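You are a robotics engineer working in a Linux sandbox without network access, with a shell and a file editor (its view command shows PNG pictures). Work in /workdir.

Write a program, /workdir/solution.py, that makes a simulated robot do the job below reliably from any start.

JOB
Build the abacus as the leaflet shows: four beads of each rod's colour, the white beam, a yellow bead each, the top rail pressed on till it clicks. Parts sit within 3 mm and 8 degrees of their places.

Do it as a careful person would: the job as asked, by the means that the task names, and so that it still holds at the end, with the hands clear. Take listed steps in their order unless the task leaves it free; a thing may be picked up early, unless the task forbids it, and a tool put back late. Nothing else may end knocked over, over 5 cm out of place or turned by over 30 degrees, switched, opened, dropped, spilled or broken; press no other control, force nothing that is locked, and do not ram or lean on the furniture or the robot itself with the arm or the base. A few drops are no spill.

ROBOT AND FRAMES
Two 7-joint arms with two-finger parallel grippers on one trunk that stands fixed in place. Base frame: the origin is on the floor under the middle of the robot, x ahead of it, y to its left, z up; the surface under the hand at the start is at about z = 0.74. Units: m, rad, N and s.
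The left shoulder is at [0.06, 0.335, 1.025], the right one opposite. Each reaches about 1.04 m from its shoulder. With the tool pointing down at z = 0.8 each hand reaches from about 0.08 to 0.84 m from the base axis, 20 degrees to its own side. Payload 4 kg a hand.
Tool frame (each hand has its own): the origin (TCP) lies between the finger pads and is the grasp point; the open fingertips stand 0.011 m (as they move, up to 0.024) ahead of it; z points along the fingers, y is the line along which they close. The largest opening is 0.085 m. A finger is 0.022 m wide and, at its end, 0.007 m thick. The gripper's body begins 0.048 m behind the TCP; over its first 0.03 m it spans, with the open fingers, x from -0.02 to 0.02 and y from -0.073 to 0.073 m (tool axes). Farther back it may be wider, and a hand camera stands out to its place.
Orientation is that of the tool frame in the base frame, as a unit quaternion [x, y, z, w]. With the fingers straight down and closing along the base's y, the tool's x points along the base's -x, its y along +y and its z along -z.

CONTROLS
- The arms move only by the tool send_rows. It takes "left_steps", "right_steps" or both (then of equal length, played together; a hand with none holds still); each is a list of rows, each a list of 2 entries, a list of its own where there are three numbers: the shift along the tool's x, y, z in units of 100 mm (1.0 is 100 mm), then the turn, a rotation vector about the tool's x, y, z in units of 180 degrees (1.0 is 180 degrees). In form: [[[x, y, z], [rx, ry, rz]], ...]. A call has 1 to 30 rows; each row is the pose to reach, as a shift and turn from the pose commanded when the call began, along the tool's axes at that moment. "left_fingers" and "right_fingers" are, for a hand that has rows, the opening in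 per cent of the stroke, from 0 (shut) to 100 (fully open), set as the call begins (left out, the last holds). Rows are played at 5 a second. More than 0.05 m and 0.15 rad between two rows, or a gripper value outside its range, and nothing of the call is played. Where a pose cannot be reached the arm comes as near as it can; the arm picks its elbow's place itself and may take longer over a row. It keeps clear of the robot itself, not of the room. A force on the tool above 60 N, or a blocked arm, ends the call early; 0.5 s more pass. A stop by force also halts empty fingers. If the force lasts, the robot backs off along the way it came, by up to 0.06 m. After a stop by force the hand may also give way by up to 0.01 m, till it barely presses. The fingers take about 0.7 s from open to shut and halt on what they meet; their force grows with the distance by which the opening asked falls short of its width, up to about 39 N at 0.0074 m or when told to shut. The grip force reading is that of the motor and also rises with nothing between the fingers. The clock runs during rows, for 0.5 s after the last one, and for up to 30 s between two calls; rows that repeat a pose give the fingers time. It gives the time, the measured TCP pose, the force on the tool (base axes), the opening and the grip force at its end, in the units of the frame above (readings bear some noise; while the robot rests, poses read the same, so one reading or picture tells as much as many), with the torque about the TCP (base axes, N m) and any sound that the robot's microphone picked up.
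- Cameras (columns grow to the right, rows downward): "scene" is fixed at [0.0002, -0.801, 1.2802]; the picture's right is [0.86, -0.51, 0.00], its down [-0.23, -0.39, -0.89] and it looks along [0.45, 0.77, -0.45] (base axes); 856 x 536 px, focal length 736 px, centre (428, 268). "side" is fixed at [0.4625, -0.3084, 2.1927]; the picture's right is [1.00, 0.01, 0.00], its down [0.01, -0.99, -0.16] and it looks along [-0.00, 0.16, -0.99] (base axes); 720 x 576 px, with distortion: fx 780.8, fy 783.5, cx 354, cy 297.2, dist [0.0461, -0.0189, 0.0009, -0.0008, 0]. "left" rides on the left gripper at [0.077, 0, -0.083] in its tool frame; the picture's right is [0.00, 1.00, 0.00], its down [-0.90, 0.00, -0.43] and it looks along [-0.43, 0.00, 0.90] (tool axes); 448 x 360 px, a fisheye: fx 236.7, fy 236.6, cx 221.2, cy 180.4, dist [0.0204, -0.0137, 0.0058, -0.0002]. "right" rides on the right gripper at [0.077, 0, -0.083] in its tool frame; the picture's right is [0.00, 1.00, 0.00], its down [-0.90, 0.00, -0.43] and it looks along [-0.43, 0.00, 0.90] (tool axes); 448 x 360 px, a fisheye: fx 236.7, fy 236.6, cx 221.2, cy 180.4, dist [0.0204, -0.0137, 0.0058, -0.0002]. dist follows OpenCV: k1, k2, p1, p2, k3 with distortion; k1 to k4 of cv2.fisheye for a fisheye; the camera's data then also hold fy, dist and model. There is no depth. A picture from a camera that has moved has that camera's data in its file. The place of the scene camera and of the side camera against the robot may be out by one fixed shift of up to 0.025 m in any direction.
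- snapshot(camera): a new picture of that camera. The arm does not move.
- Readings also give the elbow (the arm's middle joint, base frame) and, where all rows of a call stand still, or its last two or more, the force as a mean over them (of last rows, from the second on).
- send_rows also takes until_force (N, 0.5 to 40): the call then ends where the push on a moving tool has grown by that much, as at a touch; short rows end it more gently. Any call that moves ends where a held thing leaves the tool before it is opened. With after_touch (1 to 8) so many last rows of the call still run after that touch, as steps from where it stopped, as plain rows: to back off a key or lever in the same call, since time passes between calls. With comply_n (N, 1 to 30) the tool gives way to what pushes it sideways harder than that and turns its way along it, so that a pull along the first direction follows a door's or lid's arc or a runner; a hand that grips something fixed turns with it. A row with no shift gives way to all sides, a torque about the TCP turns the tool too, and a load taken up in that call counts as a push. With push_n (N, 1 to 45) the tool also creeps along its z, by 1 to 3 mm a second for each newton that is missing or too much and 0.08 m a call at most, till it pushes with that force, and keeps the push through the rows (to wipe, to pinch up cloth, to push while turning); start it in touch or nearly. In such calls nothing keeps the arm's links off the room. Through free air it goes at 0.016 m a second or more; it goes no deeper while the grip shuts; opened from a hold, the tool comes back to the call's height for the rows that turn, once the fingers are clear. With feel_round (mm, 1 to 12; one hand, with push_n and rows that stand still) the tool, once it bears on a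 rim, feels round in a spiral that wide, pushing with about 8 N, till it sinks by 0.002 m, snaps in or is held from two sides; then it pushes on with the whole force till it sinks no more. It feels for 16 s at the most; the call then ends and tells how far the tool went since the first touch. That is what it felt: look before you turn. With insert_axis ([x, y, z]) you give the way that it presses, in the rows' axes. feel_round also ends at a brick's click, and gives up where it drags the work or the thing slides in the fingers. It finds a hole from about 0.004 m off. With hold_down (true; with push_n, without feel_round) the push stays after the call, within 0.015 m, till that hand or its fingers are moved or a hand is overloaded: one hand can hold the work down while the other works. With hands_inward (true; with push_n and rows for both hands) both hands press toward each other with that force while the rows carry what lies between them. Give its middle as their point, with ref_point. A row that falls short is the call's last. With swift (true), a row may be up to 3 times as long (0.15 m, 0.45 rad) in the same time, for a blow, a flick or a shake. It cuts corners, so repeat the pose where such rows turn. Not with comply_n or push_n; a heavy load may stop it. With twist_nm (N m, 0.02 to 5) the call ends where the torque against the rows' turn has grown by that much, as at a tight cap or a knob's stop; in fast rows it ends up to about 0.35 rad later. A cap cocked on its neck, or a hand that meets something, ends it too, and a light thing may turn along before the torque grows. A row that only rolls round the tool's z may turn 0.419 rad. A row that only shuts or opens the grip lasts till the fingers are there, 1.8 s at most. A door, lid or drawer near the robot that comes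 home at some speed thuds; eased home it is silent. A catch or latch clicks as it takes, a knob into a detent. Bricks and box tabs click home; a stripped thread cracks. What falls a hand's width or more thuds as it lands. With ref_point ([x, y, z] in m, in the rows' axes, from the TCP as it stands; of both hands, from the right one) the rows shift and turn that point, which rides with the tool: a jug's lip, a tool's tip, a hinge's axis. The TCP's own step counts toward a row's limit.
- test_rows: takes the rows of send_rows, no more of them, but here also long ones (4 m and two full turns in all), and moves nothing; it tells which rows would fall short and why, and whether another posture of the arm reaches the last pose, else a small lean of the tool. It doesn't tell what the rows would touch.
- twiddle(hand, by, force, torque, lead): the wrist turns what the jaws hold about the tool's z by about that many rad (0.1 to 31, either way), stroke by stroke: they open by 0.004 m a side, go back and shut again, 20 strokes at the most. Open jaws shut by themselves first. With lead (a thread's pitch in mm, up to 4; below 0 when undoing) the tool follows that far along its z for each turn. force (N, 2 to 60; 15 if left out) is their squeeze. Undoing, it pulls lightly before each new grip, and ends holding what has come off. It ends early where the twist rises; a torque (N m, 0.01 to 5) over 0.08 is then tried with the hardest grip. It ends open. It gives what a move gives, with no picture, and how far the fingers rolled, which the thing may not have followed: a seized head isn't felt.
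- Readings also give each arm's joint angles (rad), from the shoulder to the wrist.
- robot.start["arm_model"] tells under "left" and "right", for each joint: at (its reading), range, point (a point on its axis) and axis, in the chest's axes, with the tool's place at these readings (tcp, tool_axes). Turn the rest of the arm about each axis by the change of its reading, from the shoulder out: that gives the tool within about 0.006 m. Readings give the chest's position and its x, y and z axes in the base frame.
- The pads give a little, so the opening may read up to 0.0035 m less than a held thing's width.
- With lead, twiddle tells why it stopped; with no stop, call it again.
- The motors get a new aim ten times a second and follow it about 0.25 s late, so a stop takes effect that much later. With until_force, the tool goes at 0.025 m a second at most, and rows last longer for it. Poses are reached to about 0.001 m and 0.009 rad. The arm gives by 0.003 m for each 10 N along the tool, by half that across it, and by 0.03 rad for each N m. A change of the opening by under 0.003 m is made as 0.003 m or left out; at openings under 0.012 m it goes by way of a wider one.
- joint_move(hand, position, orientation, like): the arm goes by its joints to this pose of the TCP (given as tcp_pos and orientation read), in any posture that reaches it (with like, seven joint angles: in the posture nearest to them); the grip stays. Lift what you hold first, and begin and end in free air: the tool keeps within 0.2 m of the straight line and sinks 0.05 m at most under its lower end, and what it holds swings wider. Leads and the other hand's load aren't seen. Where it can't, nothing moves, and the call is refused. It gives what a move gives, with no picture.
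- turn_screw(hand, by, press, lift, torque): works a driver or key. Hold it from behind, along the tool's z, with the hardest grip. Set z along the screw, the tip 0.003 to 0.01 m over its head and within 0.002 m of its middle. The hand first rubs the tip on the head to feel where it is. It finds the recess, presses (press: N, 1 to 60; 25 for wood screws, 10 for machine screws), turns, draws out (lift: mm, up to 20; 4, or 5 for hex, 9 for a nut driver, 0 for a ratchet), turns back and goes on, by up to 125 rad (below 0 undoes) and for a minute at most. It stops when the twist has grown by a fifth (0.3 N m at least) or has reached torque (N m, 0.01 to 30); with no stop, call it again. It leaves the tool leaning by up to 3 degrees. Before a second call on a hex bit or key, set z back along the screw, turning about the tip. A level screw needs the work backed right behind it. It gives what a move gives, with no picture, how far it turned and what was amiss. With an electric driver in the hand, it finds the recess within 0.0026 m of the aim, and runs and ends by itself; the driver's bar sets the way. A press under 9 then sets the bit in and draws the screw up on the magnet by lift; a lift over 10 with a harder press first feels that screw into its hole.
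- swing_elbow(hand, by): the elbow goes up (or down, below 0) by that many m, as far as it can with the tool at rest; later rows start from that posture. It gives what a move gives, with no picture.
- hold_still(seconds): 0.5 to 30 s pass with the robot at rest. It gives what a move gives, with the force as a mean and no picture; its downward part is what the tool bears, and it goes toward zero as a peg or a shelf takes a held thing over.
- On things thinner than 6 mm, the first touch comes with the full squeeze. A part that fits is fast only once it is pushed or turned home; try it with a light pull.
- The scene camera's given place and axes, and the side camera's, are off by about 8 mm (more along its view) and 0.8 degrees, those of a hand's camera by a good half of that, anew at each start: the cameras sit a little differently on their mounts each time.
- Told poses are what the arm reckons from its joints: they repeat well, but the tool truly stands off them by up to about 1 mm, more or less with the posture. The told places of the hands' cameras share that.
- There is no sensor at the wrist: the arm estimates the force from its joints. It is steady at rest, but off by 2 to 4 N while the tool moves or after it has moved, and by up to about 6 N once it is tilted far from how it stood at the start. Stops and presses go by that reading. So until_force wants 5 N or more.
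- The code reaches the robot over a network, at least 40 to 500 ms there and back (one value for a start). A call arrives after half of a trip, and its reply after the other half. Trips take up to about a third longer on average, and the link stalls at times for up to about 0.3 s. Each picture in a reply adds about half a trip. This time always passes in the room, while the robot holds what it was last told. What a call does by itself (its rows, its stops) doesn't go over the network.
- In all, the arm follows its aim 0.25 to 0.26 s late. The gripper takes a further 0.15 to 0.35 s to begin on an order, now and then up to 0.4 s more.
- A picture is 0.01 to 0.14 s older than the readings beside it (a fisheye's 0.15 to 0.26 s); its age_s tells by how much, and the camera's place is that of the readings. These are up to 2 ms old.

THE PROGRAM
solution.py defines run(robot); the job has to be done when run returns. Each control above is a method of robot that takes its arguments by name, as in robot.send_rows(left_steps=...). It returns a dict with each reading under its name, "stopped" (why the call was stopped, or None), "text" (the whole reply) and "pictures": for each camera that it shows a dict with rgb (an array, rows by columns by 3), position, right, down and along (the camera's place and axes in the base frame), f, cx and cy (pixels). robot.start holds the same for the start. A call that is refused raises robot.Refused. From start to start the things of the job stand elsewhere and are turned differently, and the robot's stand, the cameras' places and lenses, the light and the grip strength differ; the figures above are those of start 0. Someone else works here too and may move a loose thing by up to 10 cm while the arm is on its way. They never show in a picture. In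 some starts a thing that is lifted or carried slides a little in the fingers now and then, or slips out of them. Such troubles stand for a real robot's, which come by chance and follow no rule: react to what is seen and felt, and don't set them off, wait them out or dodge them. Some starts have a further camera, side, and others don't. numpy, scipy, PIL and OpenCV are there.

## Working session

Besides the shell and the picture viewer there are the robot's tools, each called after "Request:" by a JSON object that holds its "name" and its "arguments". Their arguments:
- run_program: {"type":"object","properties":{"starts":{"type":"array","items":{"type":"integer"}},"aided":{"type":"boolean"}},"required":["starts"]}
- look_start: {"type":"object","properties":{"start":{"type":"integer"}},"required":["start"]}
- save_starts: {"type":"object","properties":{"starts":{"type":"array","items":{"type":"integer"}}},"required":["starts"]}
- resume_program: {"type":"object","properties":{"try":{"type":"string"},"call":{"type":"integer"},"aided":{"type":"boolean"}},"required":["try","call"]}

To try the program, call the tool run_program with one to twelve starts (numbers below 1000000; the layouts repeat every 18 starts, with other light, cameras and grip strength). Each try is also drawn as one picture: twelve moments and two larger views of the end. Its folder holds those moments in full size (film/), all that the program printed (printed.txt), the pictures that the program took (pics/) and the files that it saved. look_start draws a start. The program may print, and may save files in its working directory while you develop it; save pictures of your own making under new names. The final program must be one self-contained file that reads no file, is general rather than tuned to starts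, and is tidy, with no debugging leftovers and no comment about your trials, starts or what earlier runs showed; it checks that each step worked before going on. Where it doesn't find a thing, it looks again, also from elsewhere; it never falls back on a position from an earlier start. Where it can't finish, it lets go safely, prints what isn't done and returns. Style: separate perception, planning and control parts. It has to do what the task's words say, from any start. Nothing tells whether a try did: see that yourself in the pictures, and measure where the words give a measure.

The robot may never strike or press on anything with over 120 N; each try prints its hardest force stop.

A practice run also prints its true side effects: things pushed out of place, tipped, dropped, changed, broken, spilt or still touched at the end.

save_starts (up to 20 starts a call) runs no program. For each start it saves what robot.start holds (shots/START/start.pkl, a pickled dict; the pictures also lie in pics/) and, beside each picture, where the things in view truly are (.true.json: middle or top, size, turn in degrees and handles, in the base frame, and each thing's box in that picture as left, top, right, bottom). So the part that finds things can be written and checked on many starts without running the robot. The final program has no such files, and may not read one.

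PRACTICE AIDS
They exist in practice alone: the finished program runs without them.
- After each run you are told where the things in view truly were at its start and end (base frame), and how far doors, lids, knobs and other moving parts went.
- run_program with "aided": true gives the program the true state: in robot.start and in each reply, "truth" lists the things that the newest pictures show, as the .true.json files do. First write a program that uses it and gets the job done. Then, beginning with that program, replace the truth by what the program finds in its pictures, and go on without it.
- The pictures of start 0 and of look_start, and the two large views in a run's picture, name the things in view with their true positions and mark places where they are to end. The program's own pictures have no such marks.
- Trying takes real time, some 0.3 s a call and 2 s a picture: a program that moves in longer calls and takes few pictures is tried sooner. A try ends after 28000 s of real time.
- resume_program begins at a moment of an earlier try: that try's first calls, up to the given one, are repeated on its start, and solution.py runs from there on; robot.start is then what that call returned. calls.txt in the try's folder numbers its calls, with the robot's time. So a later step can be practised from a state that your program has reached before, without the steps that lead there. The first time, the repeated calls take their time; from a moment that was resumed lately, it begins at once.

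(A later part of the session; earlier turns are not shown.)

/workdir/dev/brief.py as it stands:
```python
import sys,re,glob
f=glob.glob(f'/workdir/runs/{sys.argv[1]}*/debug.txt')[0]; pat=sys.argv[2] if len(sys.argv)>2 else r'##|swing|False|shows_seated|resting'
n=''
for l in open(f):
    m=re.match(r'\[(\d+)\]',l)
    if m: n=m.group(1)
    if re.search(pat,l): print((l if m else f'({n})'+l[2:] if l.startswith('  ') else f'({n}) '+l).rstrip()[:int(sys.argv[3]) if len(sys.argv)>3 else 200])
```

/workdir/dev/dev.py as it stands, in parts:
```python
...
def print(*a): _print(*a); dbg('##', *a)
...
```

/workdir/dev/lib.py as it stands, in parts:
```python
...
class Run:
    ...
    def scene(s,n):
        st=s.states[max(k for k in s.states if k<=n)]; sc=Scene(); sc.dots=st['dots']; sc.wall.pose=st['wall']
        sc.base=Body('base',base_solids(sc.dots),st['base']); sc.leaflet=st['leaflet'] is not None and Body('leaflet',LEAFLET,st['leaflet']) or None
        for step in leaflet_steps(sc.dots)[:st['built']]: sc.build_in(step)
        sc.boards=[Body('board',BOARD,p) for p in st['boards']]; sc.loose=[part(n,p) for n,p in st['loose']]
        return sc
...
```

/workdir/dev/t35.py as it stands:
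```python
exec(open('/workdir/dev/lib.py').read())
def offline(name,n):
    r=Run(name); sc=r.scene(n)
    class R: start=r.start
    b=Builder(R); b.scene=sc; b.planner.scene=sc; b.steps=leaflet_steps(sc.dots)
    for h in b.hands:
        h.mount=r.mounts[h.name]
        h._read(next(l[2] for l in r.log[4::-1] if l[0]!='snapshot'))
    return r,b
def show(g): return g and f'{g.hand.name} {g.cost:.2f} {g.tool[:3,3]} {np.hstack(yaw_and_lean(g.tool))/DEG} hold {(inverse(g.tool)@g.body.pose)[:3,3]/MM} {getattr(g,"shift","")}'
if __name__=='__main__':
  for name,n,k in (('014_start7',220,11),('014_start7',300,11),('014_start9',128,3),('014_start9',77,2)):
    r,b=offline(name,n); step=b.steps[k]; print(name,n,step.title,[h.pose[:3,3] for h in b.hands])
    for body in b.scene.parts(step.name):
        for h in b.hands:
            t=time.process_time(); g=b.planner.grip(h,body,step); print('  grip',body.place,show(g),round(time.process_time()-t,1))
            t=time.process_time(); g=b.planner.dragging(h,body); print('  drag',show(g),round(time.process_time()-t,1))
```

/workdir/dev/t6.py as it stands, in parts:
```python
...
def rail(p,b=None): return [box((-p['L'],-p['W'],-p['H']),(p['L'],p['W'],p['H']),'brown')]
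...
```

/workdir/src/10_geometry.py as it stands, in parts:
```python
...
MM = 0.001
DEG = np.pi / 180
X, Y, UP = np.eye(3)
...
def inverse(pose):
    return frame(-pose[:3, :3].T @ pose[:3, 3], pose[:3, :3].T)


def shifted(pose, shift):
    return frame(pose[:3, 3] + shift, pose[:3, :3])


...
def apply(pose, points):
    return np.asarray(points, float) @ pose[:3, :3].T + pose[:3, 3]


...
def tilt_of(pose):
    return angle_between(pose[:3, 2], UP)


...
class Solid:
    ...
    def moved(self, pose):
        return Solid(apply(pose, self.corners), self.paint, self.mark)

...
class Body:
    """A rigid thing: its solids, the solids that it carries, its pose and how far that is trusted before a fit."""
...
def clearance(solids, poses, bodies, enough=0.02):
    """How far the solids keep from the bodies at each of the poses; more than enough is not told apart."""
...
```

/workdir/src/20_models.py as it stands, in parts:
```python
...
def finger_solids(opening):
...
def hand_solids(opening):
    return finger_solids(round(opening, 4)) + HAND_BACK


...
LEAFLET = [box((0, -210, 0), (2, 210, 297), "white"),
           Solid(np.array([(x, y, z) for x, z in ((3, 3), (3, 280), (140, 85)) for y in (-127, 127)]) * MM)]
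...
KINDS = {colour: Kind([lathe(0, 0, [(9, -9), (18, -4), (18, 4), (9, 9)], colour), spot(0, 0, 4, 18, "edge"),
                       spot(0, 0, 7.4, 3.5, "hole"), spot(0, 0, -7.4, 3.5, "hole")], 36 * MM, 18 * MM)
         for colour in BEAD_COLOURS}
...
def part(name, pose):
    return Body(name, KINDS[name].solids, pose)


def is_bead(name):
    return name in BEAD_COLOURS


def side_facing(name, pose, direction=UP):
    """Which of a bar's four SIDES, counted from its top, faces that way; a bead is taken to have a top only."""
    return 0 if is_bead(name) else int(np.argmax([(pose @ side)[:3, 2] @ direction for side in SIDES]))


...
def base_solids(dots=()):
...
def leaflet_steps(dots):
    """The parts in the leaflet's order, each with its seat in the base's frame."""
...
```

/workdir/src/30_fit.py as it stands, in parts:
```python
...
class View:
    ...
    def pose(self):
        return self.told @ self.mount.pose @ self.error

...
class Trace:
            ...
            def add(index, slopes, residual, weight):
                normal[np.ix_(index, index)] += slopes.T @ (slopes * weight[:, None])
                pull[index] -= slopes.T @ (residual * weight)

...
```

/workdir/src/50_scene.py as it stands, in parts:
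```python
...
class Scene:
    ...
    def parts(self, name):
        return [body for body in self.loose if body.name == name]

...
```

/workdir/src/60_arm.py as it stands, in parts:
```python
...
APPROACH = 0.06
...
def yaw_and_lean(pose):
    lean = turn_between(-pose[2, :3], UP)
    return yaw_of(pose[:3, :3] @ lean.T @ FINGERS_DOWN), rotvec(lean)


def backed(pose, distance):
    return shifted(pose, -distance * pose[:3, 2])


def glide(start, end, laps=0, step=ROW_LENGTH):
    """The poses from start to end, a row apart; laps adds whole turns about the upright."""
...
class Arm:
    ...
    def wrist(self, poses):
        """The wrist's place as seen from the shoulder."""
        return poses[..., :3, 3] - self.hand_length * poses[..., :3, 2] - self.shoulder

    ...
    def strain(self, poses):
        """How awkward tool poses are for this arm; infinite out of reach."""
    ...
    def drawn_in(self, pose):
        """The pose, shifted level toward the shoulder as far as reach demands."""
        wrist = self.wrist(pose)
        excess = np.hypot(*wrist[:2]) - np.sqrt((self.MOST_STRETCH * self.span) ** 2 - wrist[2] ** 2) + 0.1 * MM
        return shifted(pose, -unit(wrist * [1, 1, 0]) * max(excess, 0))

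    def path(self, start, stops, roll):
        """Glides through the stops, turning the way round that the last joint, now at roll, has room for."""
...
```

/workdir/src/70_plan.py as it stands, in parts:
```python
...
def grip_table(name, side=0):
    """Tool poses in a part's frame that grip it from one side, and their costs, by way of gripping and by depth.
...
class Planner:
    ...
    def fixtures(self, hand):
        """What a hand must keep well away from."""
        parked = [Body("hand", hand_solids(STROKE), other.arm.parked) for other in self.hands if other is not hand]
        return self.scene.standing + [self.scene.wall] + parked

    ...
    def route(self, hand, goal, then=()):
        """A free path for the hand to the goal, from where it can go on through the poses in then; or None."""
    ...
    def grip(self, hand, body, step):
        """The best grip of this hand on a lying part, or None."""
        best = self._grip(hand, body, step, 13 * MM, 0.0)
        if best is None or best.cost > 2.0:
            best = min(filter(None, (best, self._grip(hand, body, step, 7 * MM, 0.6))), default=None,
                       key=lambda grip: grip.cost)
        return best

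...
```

View /workdir/dev/a.png

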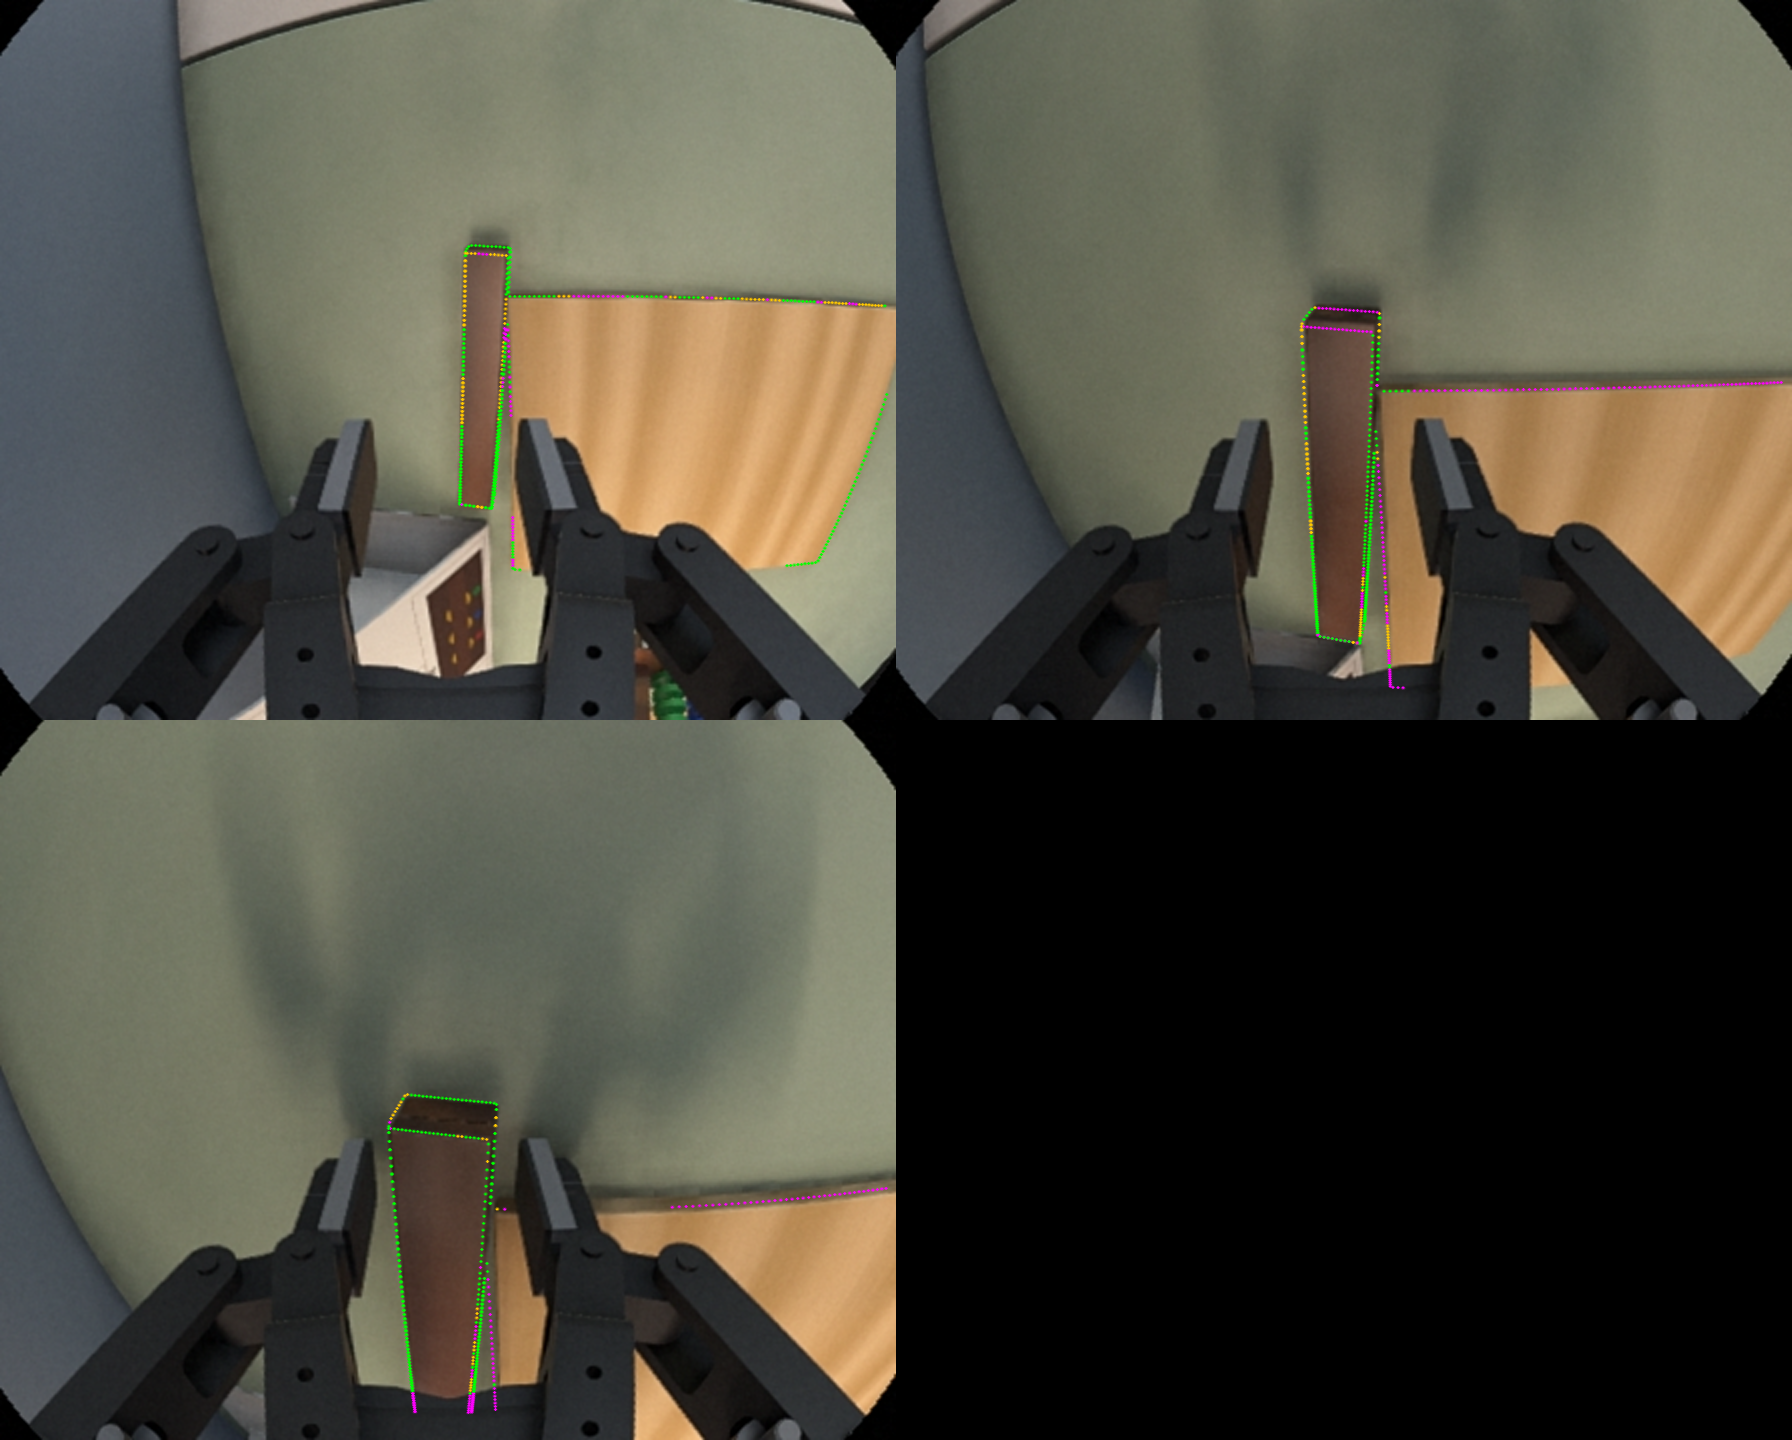

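```bash
cd /workdir && cat > dev/t50.py <<'E'
exec(open('/workdir/dev/t35.py').read().split("if __name__")[0])
r,b=offline('020_start24',302); step=b.steps[-1]; rail=b.scene.parts('rail')[0]; h=b.hands[1]
print(rail.place,[x.place for x in b.scene.boards])
import collections
for dx in (0,-2,2,5,10):
  row=[]
  for dy in (0,-3,3,10,20):
    body=part('rail',shifted(rail.pose,np.array([dx,dy,0])*MM)); b.scene.loose=[body]
    g=b.planner.grip(h,body,step); row.append(g and (round(g.cost,1),(inverse(g.tool)@body.pose)[:3,3].round(3)/MM,np.round(yaw_and_lean(g.tool)[1][:2]/DEG)))
  print(dx,row)
body=rail; b.scene.loose=[body]
table,costs=grip_table('rail',0); tools=body.pose@table; c=costs+h.arm.strain(tools); print('reach',np.isfinite(c).any(1).sum())
for slack in (13*MM,7*MM):
    solids=hand_solids(0.026+slack); ok=np.isfinite(c); cc=c.copy()
    cc[ok]+=np.where(clearance(solids[:2]+finger_solids(0.026)[:2],tools[ok],b.scene.floors,2*MM)>1.1*MM,0,np.inf)
    ways=np.flatnonzero(np.isfinite(cc).any(1)); print('floors',len(ways))
    for w in ways[np.argsort(cc[ways].min(1))][:10]:
        t=tools[w,cc[w].argmin()]; before=backed(t,APPROACH); app=glide(before,t,step=0.01)
        print('  ',round(cc[w].min(),1),(inverse(t)@body.pose)[:3,3]/MM,np.hstack(yaw_and_lean(t))/DEG,'berth',clearance(solids,[t],b.planner.fixtures(h)),'lift',clearance(solids,[shifted(t,UP*5*MM)],b.scene.floors,0.008)/MM,bool(b.planner.route(h,h.arm.drawn_in(before),app)),bool(b.planner.route(h,h.arm.drawn_in(before))),np.linalg.norm(h.arm.wrist(t))/h.arm.span)
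E
python dev/t50.py
```

```text
[ 0.83 -0.32  0.75] [array([0.67, 0.29, 0.74]), array([ 0.66, -0.26,  0.74])]
0 [None, None, None, None, None]
-2 [None, None, None, None, None]
2 [None, None, None, None, None]
5 [None, None, None, None, None]
10 [None, None, None, None, None]
reach 0
floors 0
floors 0
```

```bash
cd /workdir && cat >> dev/t50.py <<'E'
print(rail.pose.round(3), side_facing('rail',rail.pose)); print(r.states[max(k for k in r.states if k<=302)]['loose'])
E
python dev/t50.py | tail -12; python dev/brief.py 020_start24 'holes_show|take_stock|review' 120 | head -12;  python dev/brief.py 020_start24 '.' 120 | grep -B3 -A1 'holes_show' | head -60 | cut -c1-100
```

```text
floors 0
[[-0.08  0.94  0.32  0.83]
 [-1.   -0.08 -0.03 -0.32]
 [ 0.   -0.32  0.95  0.75]
 [ 0.    0.    0.    1.  ]] 0
[('rail', array([[-0.08,  0.95,  0.32,  0.83],
       [-1.  , -0.08, -0.03, -0.32],
       [ 0.  , -0.32,  0.95,  0.75],
       [ 0.  ,  0.  ,  0.  ,  1.  ]])), ('green', array([[ 0.99, -0.04,  0.12,  0.62],
       [-0.04,  0.76,  0.64, -0.01],
       [-0.12, -0.64,  0.76,  0.76],
       [ 0.  ,  0.  ,  0.  ,  1.  ]]))]
(47)  holes_show 0.0s 1 0.02
(47)  holes_show 0.0s -1 0.20
(47)  take_stock 41.6s
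(49)  review 0.2s n=17 red [411.6  26.1 749. ] yaw -0.0 tilt 0.0
(51)  review 0.2s n=17 red [411.3  26.  749. ] yaw -0.0 tilt 0.0
(65)  holes_show 0.0s 1 0.06
(65)  holes_show 0.0s -1 0.20
(65)  review 0.5s n=16 red [ 751.5 -261.1  757. ] yaw 0.0 tilt 0.0
(67)  holes_show 0.0s 1 0.03
(67)  holes_show 0.0s -1 0.20
(67)  review 0.8s n=16 red [ 751.5 -260.9  757. ] yaw -0.0 tilt 0.0
(81)  review 0.2s n=15 red [709.3 148.8 751.5] yaw 0.1 tilt 9.2
[46] send_rows left 14 {} t 110.4 [0.5881, 0.037, 0.942] q [0.33, 0.82, -0.4, 1.0, 0.3, 1.37, 1.41] 
[47] snap left
(47)  calibrate 23.8s [(array([ 2.4, -1.6, -8.4]), array([-0.07, -0.09,  0.18])), (array([-0.4, -0.8
(47)  holes_show 0.0s 1 0.02
(47)  holes_show 0.0s -1 0.20
(47)  take_stock 41.6s
--
[64] send_rows right 13 {'right_fingers': 57.64705882352941} t 182.0 [0.7403, -0.2608, 0.9413] q [0.
[65] snap right
(65)  check_base 0.1s True [587.8  35.9 739.8] yaw -18.9 tilt 0.1 [723.12   0.62]
(65)  holes_show 0.0s 1 0.06
(65)  holes_show 0.0s -1 0.20
(65)  review 0.5s n=16 red [ 751.5 -261.1  757. ] yaw 0.0 tilt 0.0
--
[66] send_rows right 5 {'right_fingers': 57.64705882352941} t 185.2 [0.7517, -0.2612, 0.8328] q [0.1
[67] snap right
(67)  check_base 0.0s True [587.8  35.9 739.8] yaw -18.9 tilt 0.1 [227.     0.24]
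(67)  holes_show 0.0s 1 0.03
(67)  holes_show 0.0s -1 0.20
(67)  review 0.8s n=16 red [ 751.5 -260.9  757. ] yaw -0.0 tilt 0.0
--
[239] send_rows right 15 {'right_fingers': 45.88235294117648} t 612.5 [0.6925, -0.2491, 0.9502] q [0
[240] snap right
(240)  check_base 0.0s None [587.9  36.7 740. ] yaw -19.0 tilt 0.1 [0. 0.]
(240)  holes_show 0.0s 1 0.07
(240)  holes_show 0.0s -1 0.20
(240)  review 0.3s n=6 beam [ 694.8 -259.9  754. ] yaw -87.7 tilt 0.0
--
[241] send_rows right 5 {'right_fingers': 45.88235294117648} t 615.5 [0.6958, -0.2493, 0.8336] q [0.
[242] snap right
(242)  check_base 0.0s None [587.9  36.7 740. ] yaw -19.0 tilt 0.1 [0. 0.]
(242)  holes_show 0.0s 1 0.04
(242)  holes_show 0.0s -1 0.20
(242)  review 0.6s n=6 beam [ 694.6 -259.7  754. ] yaw -87.7 tilt 0.0
--
[343] snap right
[344] send_rows right 14 {} t 841.0 [0.5476, 0.0933, 0.9416] q [0.73, 0.91, 0.06, 0.76, -0.05, 1.47,
[345] snap right
(345)  holes_show 0.1s 1 0.02
(345)  holes_show 0.1s -1 0.20
(345)  take_stock 27.4s
--
[347] send_rows right 10 {'right_fingers': 45.88235294117648} t 880.8 [0.8037, -0.398, 0.9528] q [0.
[348] snap right
(348)  check_base 0.0s None [587.9  36.2 739.7] yaw -19.0 tilt 0.1 [0. 0.]
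(348)  holes_show 0.0s 1 0.06
(348)  holes_show 0.0s -1 0.20
(348)  review 0.3s n=1 rail [ 829.6 -315.9  749.2] yaw 85.2 tilt 2.3
--
[349] send_rows right 5 {'right_fingers': 45.88235294117648} t 883.9 [0.8095, -0.3991, 0.8276] q [0.
[350] snap right
(350)  check_base 0.0s None [587.9  36.2 739.7] yaw -19.0 tilt 0.1 [0. 0.]
(350)  holes_show 0.0s 1 0.03
(350)  holes_show 0.0s -1 0.20
(350)  review 0.5s n=1 rail [ 829.7 -316.   746.3] yaw 85.2 tilt 2.6
--
[362] snap right
[363] send_rows right 14 {} t 914.6 [0.7436, -0.2937, 0.942] q [0.13, 1.08, 0.4, 0.42, -0.35, 1.66, 
[364] snap right
(364)  holes_show 0.0s 1 0.20
```

```bash
cd /workdir && cat > dev/t51.py <<'E'
exec(open('/workdir/dev/lib.py').read())
for d in sorted(glob.glob(f'/workdir/runs/{sys.argv[1]}*')):
    if not os.path.exists(d+'/states.pkl'): continue
    S=pickle.load(open(d+'/states.pkl','rb')); seen=set(); out=[]
    for n,st in sorted(S.items()):
        base=Body('base',base_solids(st['dots']),st['base'],[s.moved(x.seat) for x in leaflet_steps(st['dots'])[:st['built']] for s in KINDS[x.name].solids if not s.mark])
        left=Counter(s.name for s in leaflet_steps(st['dots'])[st['built']:]); have=Counter(nm for nm,_ in st['loose'])
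        for nm,p in st['loose']:
            key=(nm,)+tuple((p[:3,3]*100).round())
            if key in seen: continue
            gap=clearance(part(nm,p).bulk,[p],[base,Body('l',LEAFLET,st['leaflet'])])[0]
            if gap<0 or (not is_bead(nm) and abs(tilt_of(p)/DEG-90*round(tilt_of(p)/DEG/90))>6):
                seen.add(key); out.append(f"{n} {nm} {(apply(inverse(st['base']),p[:3,3])/MM).round()} tilt {tilt_of(p)/DEG:.0f} gap {gap/MM:.0f}")
        for nm in have:
            if have[nm]>left[nm] and ('x',nm) not in seen: seen.add(('x',nm)); out.append(f'{n} surplus {nm} '+str([(p[:3,3]/MM).round() for q,p in st['loose'] if q==nm]))
    print(os.path.basename(d)); [print('    ',o) for o in out]
E
python dev/t51.py 020; python dev/t51.py 016
```

```text
020_start18
     84 green [ 44. -39.  17.] tilt 39 gap -17
     84 surplus green [array([510., 185., 757.]), array([ 582., -294.,  757.]), array([ 373., -266.,  749.]), array([ 584., -431.,  754.]), array([552.,   7., 757.])]
     206 blue [-6.  2. 42.] tilt 84 gap -20
     206 green [42.  2. 39.] tilt 4 gap -17
     206 surplus blue [array([562., -56., 781.])]
020_start19
     132 surplus blue [array([788., 119., 757.]), array([416., 206., 749.]), array([627., 257., 757.]), array([431., 209., 758.])]
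     225 surplus yellow [array([528., 337., 757.]), array([784., 374., 752.]), array([ 451., -393.,  749.]), array([ 465., -406.,  756.])]
020_start20
     193 surplus green [array([545., 284., 749.]), array([ 685., -204.,  757.]), array([ 490., -314.,  749.]), array([ 508., -308.,  760.])]
020_start21
     209 rail [-94. 329.  22.] tilt 12 gap 20
020_start22
020_start23
     100 surplus blue [array([819., 280., 757.]), array([465., 137., 749.]), array([652., 277., 757.]), array([ 444., -221.,  749.]), array([ 461., -208.,  758.])]
020_start24
     212 green [ 45. -38.  16.] tilt 41 gap -18
     212 surplus green [array([ 528., -196.,  757.]), array([365., 364., 749.]), array([617., -14., 756.])]
     242 rail [ 341. -255.   15.] tilt 18 gap 20
     366 red [-32.  -7.  43.] tilt 28 gap -12
     366 blue [ 12. -10.  43.] tilt 27 gap -12
     366 green [51. -6. 43.] tilt 31 gap -13
     366 surplus red [array([555.,  40., 783.])]
     366 surplus blue [array([596.,  23., 783.])]
020_start33
     84 surplus blue [array([404., 348., 749.]), array([606., 347., 757.]), array([682., 322., 757.]), array([ 408., -120.,  749.]), array([419., 343., 757.])]
016_start11
     198 green [ 45. -39.  15.] tilt 41 gap -17
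     198 surplus green [array([ 610., -195.,  757.]), array([ 531., -180.,  757.]), array([511., 306., 753.]), array([660.,  -8., 755.])]
     213 blue [  1. -41.  19.] tilt 34 gap -16
     213 surplus blue [array([617.,   2., 759.])]
016_start12
     84 green [ 42. -39.  17.] tilt 33 gap -18
     84 surplus green [array([ 604., -447.,  749.]), array([481., 145., 757.]), array([ 332., -241.,  749.]), array([ 582., -296.,  757.]), array([498., -30., 757.])]
     134 surplus yellow [array([570., 264., 757.]), array([384., 155., 749.]), array([ 419., -227.,  749.]), array([397., 170., 759.])]
     181 rail [-241.  165.   15.] tilt 7 gap 20
     197 blue [  1. -46.  20.] tilt 33 gap -12
     197 surplus blue [array([540., -35., 760.])]
016_start13
     82 surplus green [array([419., 265., 749.]), array([ 584., -280.,  757.]), array([ 582., -194.,  757.]), array([ 460., -117.,  753.]), array([435., 275., 757.])]
016_start14
016_start15
016_start16
     53 green [ 45. -37.  16.] tilt 29 gap -21
     53 surplus green [array([383., 196., 749.]), array([ 585., -431.,  757.]), array([ 726., -406.,  757.]), array([ 354., -344.,  749.]), array([ 604., -109.,  756.])]
     290 red [-39. -20.  40.] tilt 32 gap -12
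     290 surplus red [array([ 523., -137.,  780.])]
016_start17
016_start9
     67 green [ 45. -42.  16.] tilt 40 gap -15
     67 surplus green [array([563., 170., 757.]), array([ 624., -313.,  757.]), array([ 475., -180.,  749.]), array([ 641., -206.,  757.]), array([629.,  85., 756.])]
     147 red [-45. -41.  17.] tilt 40 gap -15
     147 blue [ -2. -43.  19.] tilt 39 gap -13
     147 surplus blue [array([741., 202., 757.]), array([ 390., -151.,  749.]), array([667.,  60., 759.])]
     147 surplus red [array([701.,  33., 757.])]
```

```bash
cd /workdir && wc -l src/*.py && cat src/10_geometry.py src/20_models.py
```

```text
  237 src/10_geometry.py
  105 src/20_models.py
  248 src/30_fit.py
  306 src/40_search.py
  173 src/50_scene.py
  118 src/60_arm.py
  325 src/70_plan.py
  510 src/80_control.py
 2022 total
"""Builds the school abacus with two arms and their hand cameras.

Geometry    frames, convex solids and the models of the parts
Perception  finds the parts by colour and fits their outlines to the pictures
Planning    arm kinematics, clearances, grips and paths
Control     moves, grips and the steps of the leaflet, each with its check
"""
import functools
import itertools
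from collections import Counter, namedtuple

import cv2
import numpy as np
from scipy import ndimage
from scipy.optimize import linprog
from scipy.spatial import ConvexHull
from scipy.spatial.transform import Rotation

# ============================================================================
# Geometry
# ============================================================================

MM = 0.001
DEG = np.pi / 180
X, Y, UP = np.eye(3)


def unit(v):
    v = np.asarray(v, float)
    return v / np.maximum(np.linalg.norm(v, axis=-1, keepdims=True), 1e-12)


def turn(rotvec):
    """The rotation matrix of a rotation vector."""
    return cv2.Rodrigues(np.asarray(rotvec, float).reshape(3, 1))[0]


def rotvec(matrix):
    return Rotation.from_matrix(matrix).as_rotvec()


def turn_between(a, b):
    """The smallest rotation that takes direction a to direction b."""
    a, b = unit(a), unit(b)
    axis = np.cross(a, b)
    return turn(unit(axis) * np.arctan2(np.linalg.norm(axis), a @ b))


def angle_between(a, b):
    return float(np.arccos(np.clip(unit(a) @ unit(b), -1, 1)))


def frame(place=(0, 0, 0), axes=None):
    """A pose as a 4 x 4 matrix."""
    pose = np.eye(4)
    pose[:3, 3] = place
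    if axes is not None:
        pose[:3, :3] = axes
    return pose


def upright(place, yaw=0.0):
    return frame(place, turn(UP * yaw))


def inverse(pose):
    return frame(-pose[:3, :3].T @ pose[:3, 3], pose[:3, :3].T)


def shifted(pose, shift):
    return frame(pose[:3, 3] + shift, pose[:3, :3])


def spun(pose, angle):
    """The pose turned about its own z."""
    return pose @ upright((0, 0, 0), angle)


def apply(pose, points):
    return np.asarray(points, float) @ pose[:3, :3].T + pose[:3, 3]


def yaw_of(pose):
    return float(np.arctan2(pose[1, 0], pose[0, 0]))


def tilt_of(pose):
    return angle_between(pose[:3, 2], UP)


def wrap(angle):
    return (angle + np.pi) % (2 * np.pi) - np.pi


def flat_distance(a, b):
    return float(np.hypot(a[0] - b[0], a[1] - b[1]))


def offset(a, b):
    """The distance and the angle between two poses."""
    return float(np.linalg.norm(a[:3, 3] - b[:3, 3])), float(np.linalg.norm(rotvec(a[:3, :3].T @ b[:3, :3])))


def ramp(value, zero, one):
    return np.clip((value - zero) / (one - zero), 0, 1)


class Solid:
    """A convex solid of one paint. A mark is a flat patch on another solid."""

    def __init__(self, corners, paint=None, mark=False):
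        self.corners = np.asarray(corners, float)
        self.paint, self.mark = paint, mark
        hull = ConvexHull(self.corners)
        self.planes, face = np.unique(hull.equations.round(7), axis=0, return_inverse=True)
        face = face.ravel()
        edges = [(face[i], face[j], *np.delete(hull.simplices[i], k))
                 for i, row in enumerate(hull.neighbors) for k, j in enumerate(row)
                 if face[i] < face[j]]
        self.edges = np.array(edges)
        self.low, self.high = self.corners.min(0), self.corners.max(0)
        self.middle = (self.low + self.high) / 2
        self.radius = np.linalg.norm(self.corners - self.middle, axis=1).max()

    def outline(self, eye, spacing):
        """Points on the outline seen from eye, its direction there and the length each stands for.

        The spacing is an angle at the eye.
        """
        facing = self.planes[:, :3] @ eye + self.planes[:, 3] > 0
        rim = self.edges[facing[self.edges[:, 0]] != facing[self.edges[:, 1]]]
        a, b = self.corners[rim[:, 2]], self.corners[rim[:, 3]]
        span = np.linalg.norm(unit(a - eye) - unit(b - eye), axis=1) / spacing
        count = np.maximum(1, span.round().astype(int))
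        edge = np.repeat(np.arange(len(rim)), count)
        part = (np.arange(len(edge)) - (np.cumsum(count) - count)[edge] + 0.5) / count[edge]
        return a[edge] + (b - a)[edge] * part[:, None], unit(b - a)[edge], (span / count)[edge]

    def moved(self, pose):
        return Solid(apply(pose, self.corners), self.paint, self.mark)

    def entry(self, eye, points, grow=0.0):
        """Where the rays from eye (0) through points (1) enter this solid; infinite where they miss it."""
        ways = points - eye
        near = np.linalg.norm(np.cross(unit(ways), self.middle - eye), axis=1) < self.radius + 2 * abs(grow)
        entry = np.full(len(points), np.inf)
        rate = ways[near] @ self.planes[:, :3].T
        rate[np.abs(rate) < 1e-12] = 1e-12
        reach = (grow - self.planes[:, :3] @ eye - self.planes[:, 3]) / rate
        enter = np.where(rate < 0, reach, 0).max(1, initial=0)
        leave = np.where(rate > 0, reach, np.inf).min(1, initial=np.inf)
        entry[near] = np.where(enter < leave, enter, np.inf)
        return entry

    def distance(self, points):
        """The distance of points from the box round this solid."""
        return np.linalg.norm(np.maximum(np.maximum(self.low - points, points - self.high), 0), axis=-1)

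    def gaps(self, poses, other):
        """A lower bound of the distance from another solid, for each of this one's poses in the other's frame."""
        axes, places = poses[:, :3, :3], poses[:, :3, 3:]
        mine = axes @ self.corners.T + places
        theirs = axes.transpose(0, 2, 1) @ (other.corners.T - places)
        return np.maximum(((other.planes[:, :3] @ mine).min(2) + other.planes[:, 3]).max(1),
                          ((self.planes[:, :3] @ theirs).min(2) + self.planes[:, 3]).max(1))


class Body:
    """A rigid thing: its solids, the solids that it carries, its pose and how far that is trusted before a fit."""

    def __init__(self, name, solids, pose, cargo=()):
        self.name, self.solids, self.cargo = name, solids, list(cargo)
        self.expect(0.02, 0.02, 0.5, 0.5, pose)

    @property
    def place(self):
        return self.pose[:3, 3]

    @property
    def bulk(self):
        return [solid for solid in self.solids if not solid.mark] + self.cargo

    def expect_along(self, axes, shifts, turns, pose=None):
        """Sets the pose that a fit starts from, and by how much it may be out along and about the given axes."""
        self.prior = self.pose = self.pose if pose is None else pose
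        self.axes, self.spread = axes, np.r_[shifts, turns]
        return self

    def expect(self, across, height, tilt, yaw, pose=None):
        return self.expect_along(np.eye(3), (across, across, height), (tilt, tilt, yaw), pose)

    def hides(self, eye, points, grow=0.0):
        back = inverse(self.pose)
        eye, points = apply(back, eye), apply(back, points)
        return np.any([solid.entry(eye, points, grow) < 1 for solid in self.bulk], axis=0)


def lowest(solids, pose):
    """The height of the lowest corner of solids at that pose."""
    return min(apply(pose, solid.corners)[:, 2].min() for solid in solids)


def clearance(solids, poses, bodies, enough=0.02):
    """How far the solids keep from the bodies at each of the poses; more than enough is not told apart."""
    poses = np.asarray(poses)
    least = np.full(len(poses), enough)
    for body in bodies:
        local = inverse(body.pose) @ poses
        for solid in solids:
            middles = local[:, :3, :3] @ solid.middle + local[:, :3, 3]
            for other in body.bulk:
                near = other.distance(middles) - solid.radius < least
                if near.any():
                    least[near] = np.minimum(least[near], solid.gaps(local[near], other))
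    return least


def box(low, high, paint=None, mark=False):
    return Solid(np.array(list(itertools.product(*zip(low, high)))) * MM, paint, mark)


def mirrored(corners, paint):
    """The solid that has these corners and their mirror images in all three planes of its frame."""
    return Solid([np.multiply(corner, signs) * MM
                  for corner in corners for signs in itertools.product((-1, 1), repeat=3)], paint)


def lathe(x, y, profile, paint=None, sides=32, mark=False):
    """A solid of revolution about the upright through (x, y); the profile lists (radius, z) in mm."""
    angles = np.arange(sides) * 2 * np.pi / sides
    fill = 2 / (1 + np.cos(np.pi / sides))
    return Solid(np.array([(x + r * fill * np.cos(a), y + r * fill * np.sin(a), z)
                           for r, z in profile for a in angles]) * MM, paint, mark)


def spot(x, y, z, radius, paint):
    return lathe(x, y, [(radius, z - 0.01), (radius, z + 0.01)], paint, mark=True)


# The robot's hand, in its tool frame. Solids are given in mm.

STROKE = 0.085
FINGERS_DOWN = np.diag([-1.0, 1.0, -1.0])
PALM = box((-20, -35, -90), (20, 35, -60))
HAND_BACK = [box((-20, -35, -78), (20, 35, -48)), lathe(0, 0, [(41, -140), (41, -95), (36, -78)], sides=12),
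             lathe(0, 0, [(47, -360), (47, -140)], sides=12), box((35, -18, -122), (107, 18, -75)),
             box((30, -47, -182), (93, 47, -146)), box((-63, -22, -128), (-35, 22, -87))]


def fingertip(opening):
    """How far the fingertips stand ahead of the tool's origin at that opening."""
    return np.sqrt(0.0575 ** 2 - (opening / 2 - 0.0066) ** 2) - 0.033


@functools.lru_cache(maxsize=64)
def finger_solids(opening):
    half, tip = opening / 2 / MM, fingertip(opening) / MM
    pad = (11, half, tip), (11, half + 7, tip), (11, half, tip - 38), (11, half + 14, tip - 38)
    links = ((20, half + 1, tip - 39), (20, half + 13, tip - 39), (14, half + 31, tip - 46),
             (20, 6, -76), (15, 70, -72), (15, 70, -90))
    return [Solid(np.array([(face * x, side * y, z) for x, y, z in profile for face in (-1, 1)]) * MM)
            for profile in (pad, links) for side in (-1, 1)]


def hand_solids(opening):
    return finger_solids(round(opening, 4)) + HAND_BACK


# The room and the kit. A loose part's origin is its middle; that of the other things is on the table.

TABLE_Z = 0.74
TABLE_AREA = (0.16, 1.08), (-0.7, 0.7)
TABLE = [box((0, -1500, -100), (1500, 1500, 0))]
WALL = [box((-500, 0, 0), (1500, 100, 2500))]
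BOARD_THICKNESS = 8 * MM
BOARD = [box((-150, -125, 2), (150, 125, 8), "board")]
LEAFLET_LEAN = 31 * DEG
LEAFLET = [box((0, -210, 0), (2, 210, 297), "white"),
           Solid(np.array([(x, y, z) for x, z in ((3, 3), (3, 280), (140, 85)) for y in (-127, 127)]) * MM)]
LEAFLET_FOOT = [box((0, -210, 0), (190, 210, 4))]

PLATE_TOP, POST_TOP, ROD_TOP, RAIL_TOP = 25.5 * MM, 114 * MM, 167 * MM, 175 * MM
RODS, DOWELS, DOT_SIDE = (-45, 0, 45), (-88, 88), -29
ROD_COLOURS = ("red", "blue", "green")
BEAD_COLOURS = ROD_COLOURS + ("yellow",)
BEADS_PER_ROD = 4
BAR_LENGTH = 202 * MM

Kind = namedtuple("Kind", "solids width height")
KINDS = {colour: Kind([lathe(0, 0, [(9, -9), (18, -4), (18, 4), (9, 9)], colour), spot(0, 0, 4, 18, "edge"),
                       spot(0, 0, 7.4, 3.5, "hole"), spot(0, 0, -7.4, 3.5, "hole")], 36 * MM, 18 * MM)
         for colour in BEAD_COLOURS}
BEAD_RINGS = [spot(0, 0, z, radius, "edge") for radius, z in ((18, 4), (9, 9), (4.9, 9), (3.5, 7.4))]
KINDS["beam"] = Kind([box((-101, -13, -6), (101, 13, 5.9)), box((-101, -13, 5.9), (101, 13, 6), "white")]
                     + [spot(x, 0, 6, 3.5 if x in RODS else 5.5, "hole") for x in RODS + DOWELS], 26 * MM, 12 * MM)
KINDS["rail"] = Kind([mirrored([(101, 12.8, 7.3), (99.5, 12.8, 8.8)], "wood")]
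                     + [box((-99.5, -12.8, z), (99.5, 12.8, z + 0.02), "edge", mark=True) for z in (8.8, -8.82)],
                     26 * MM, 18 * MM)
SIDES = [frame(axes=turn(X * quarters * np.pi / 2)) for quarters in range(4)]


def part(name, pose):
    return Body(name, KINDS[name].solids, pose)


def is_bead(name):
    return name in BEAD_COLOURS


def side_facing(name, pose, direction=UP):
    """Which of a bar's four SIDES, counted from its top, faces that way; a bead is taken to have a top only."""
    return 0 if is_bead(name) else int(np.argmax([(pose @ side)[:3, 2] @ direction for side in SIDES]))


def section(name, side):
    """A part's width and height with that side up."""
    kind = KINDS[name]
    return (kind.height, kind.width) if side % 2 else (kind.width, kind.height)


def base_solids(dots=()):
    solids = [box((-104.8, -39.8, 3), (104.8, 39.8, 25), "wood")]
    for x in DOWELS:
        solids += [box((x - 10.7, -12.7, 25), (x + 10.7, 12.7, 113.8), "wood"),
                   lathe(x, 0, [(5, 113.8), (5, 166), (3.5, 168)], "wood", 20)]
    solids += [lathe(x, 0, [(3, 25), (3, 164.5), (2, 166.5)], "edge", 16) for x in RODS]
    return solids + [spot(x, DOT_SIDE, 25, 6.7, colour) for x, colour in zip(RODS, dots)]


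Step = namedtuple("Step", "name seat title")


def leaflet_steps(dots):
    """The parts in the leaflet's order, each with its seat in the base's frame."""
    bead, beam, rail = (KINDS[name].height for name in ("yellow", "beam", "rail"))
    rods = {colour: RODS[dots.index(colour)] * MM for colour in ROD_COLOURS}
    steps = [Step(colour, frame((x, 0, PLATE_TOP + (level + 0.5) * bead)), f"{colour} bead {level + 1}")
             for colour, x in rods.items() for level in range(BEADS_PER_ROD)]
    steps.append(Step("beam", frame((0, 0, POST_TOP + beam / 2)), "white beam"))
    steps += [Step("yellow", frame((x, 0, POST_TOP + beam + bead / 2)), f"yellow bead on the {colour} rod")
              for colour, x in rods.items()]
    return steps + [Step("rail", frame((0, 0, RAIL_TOP - rail / 2)), "top rail")]
```

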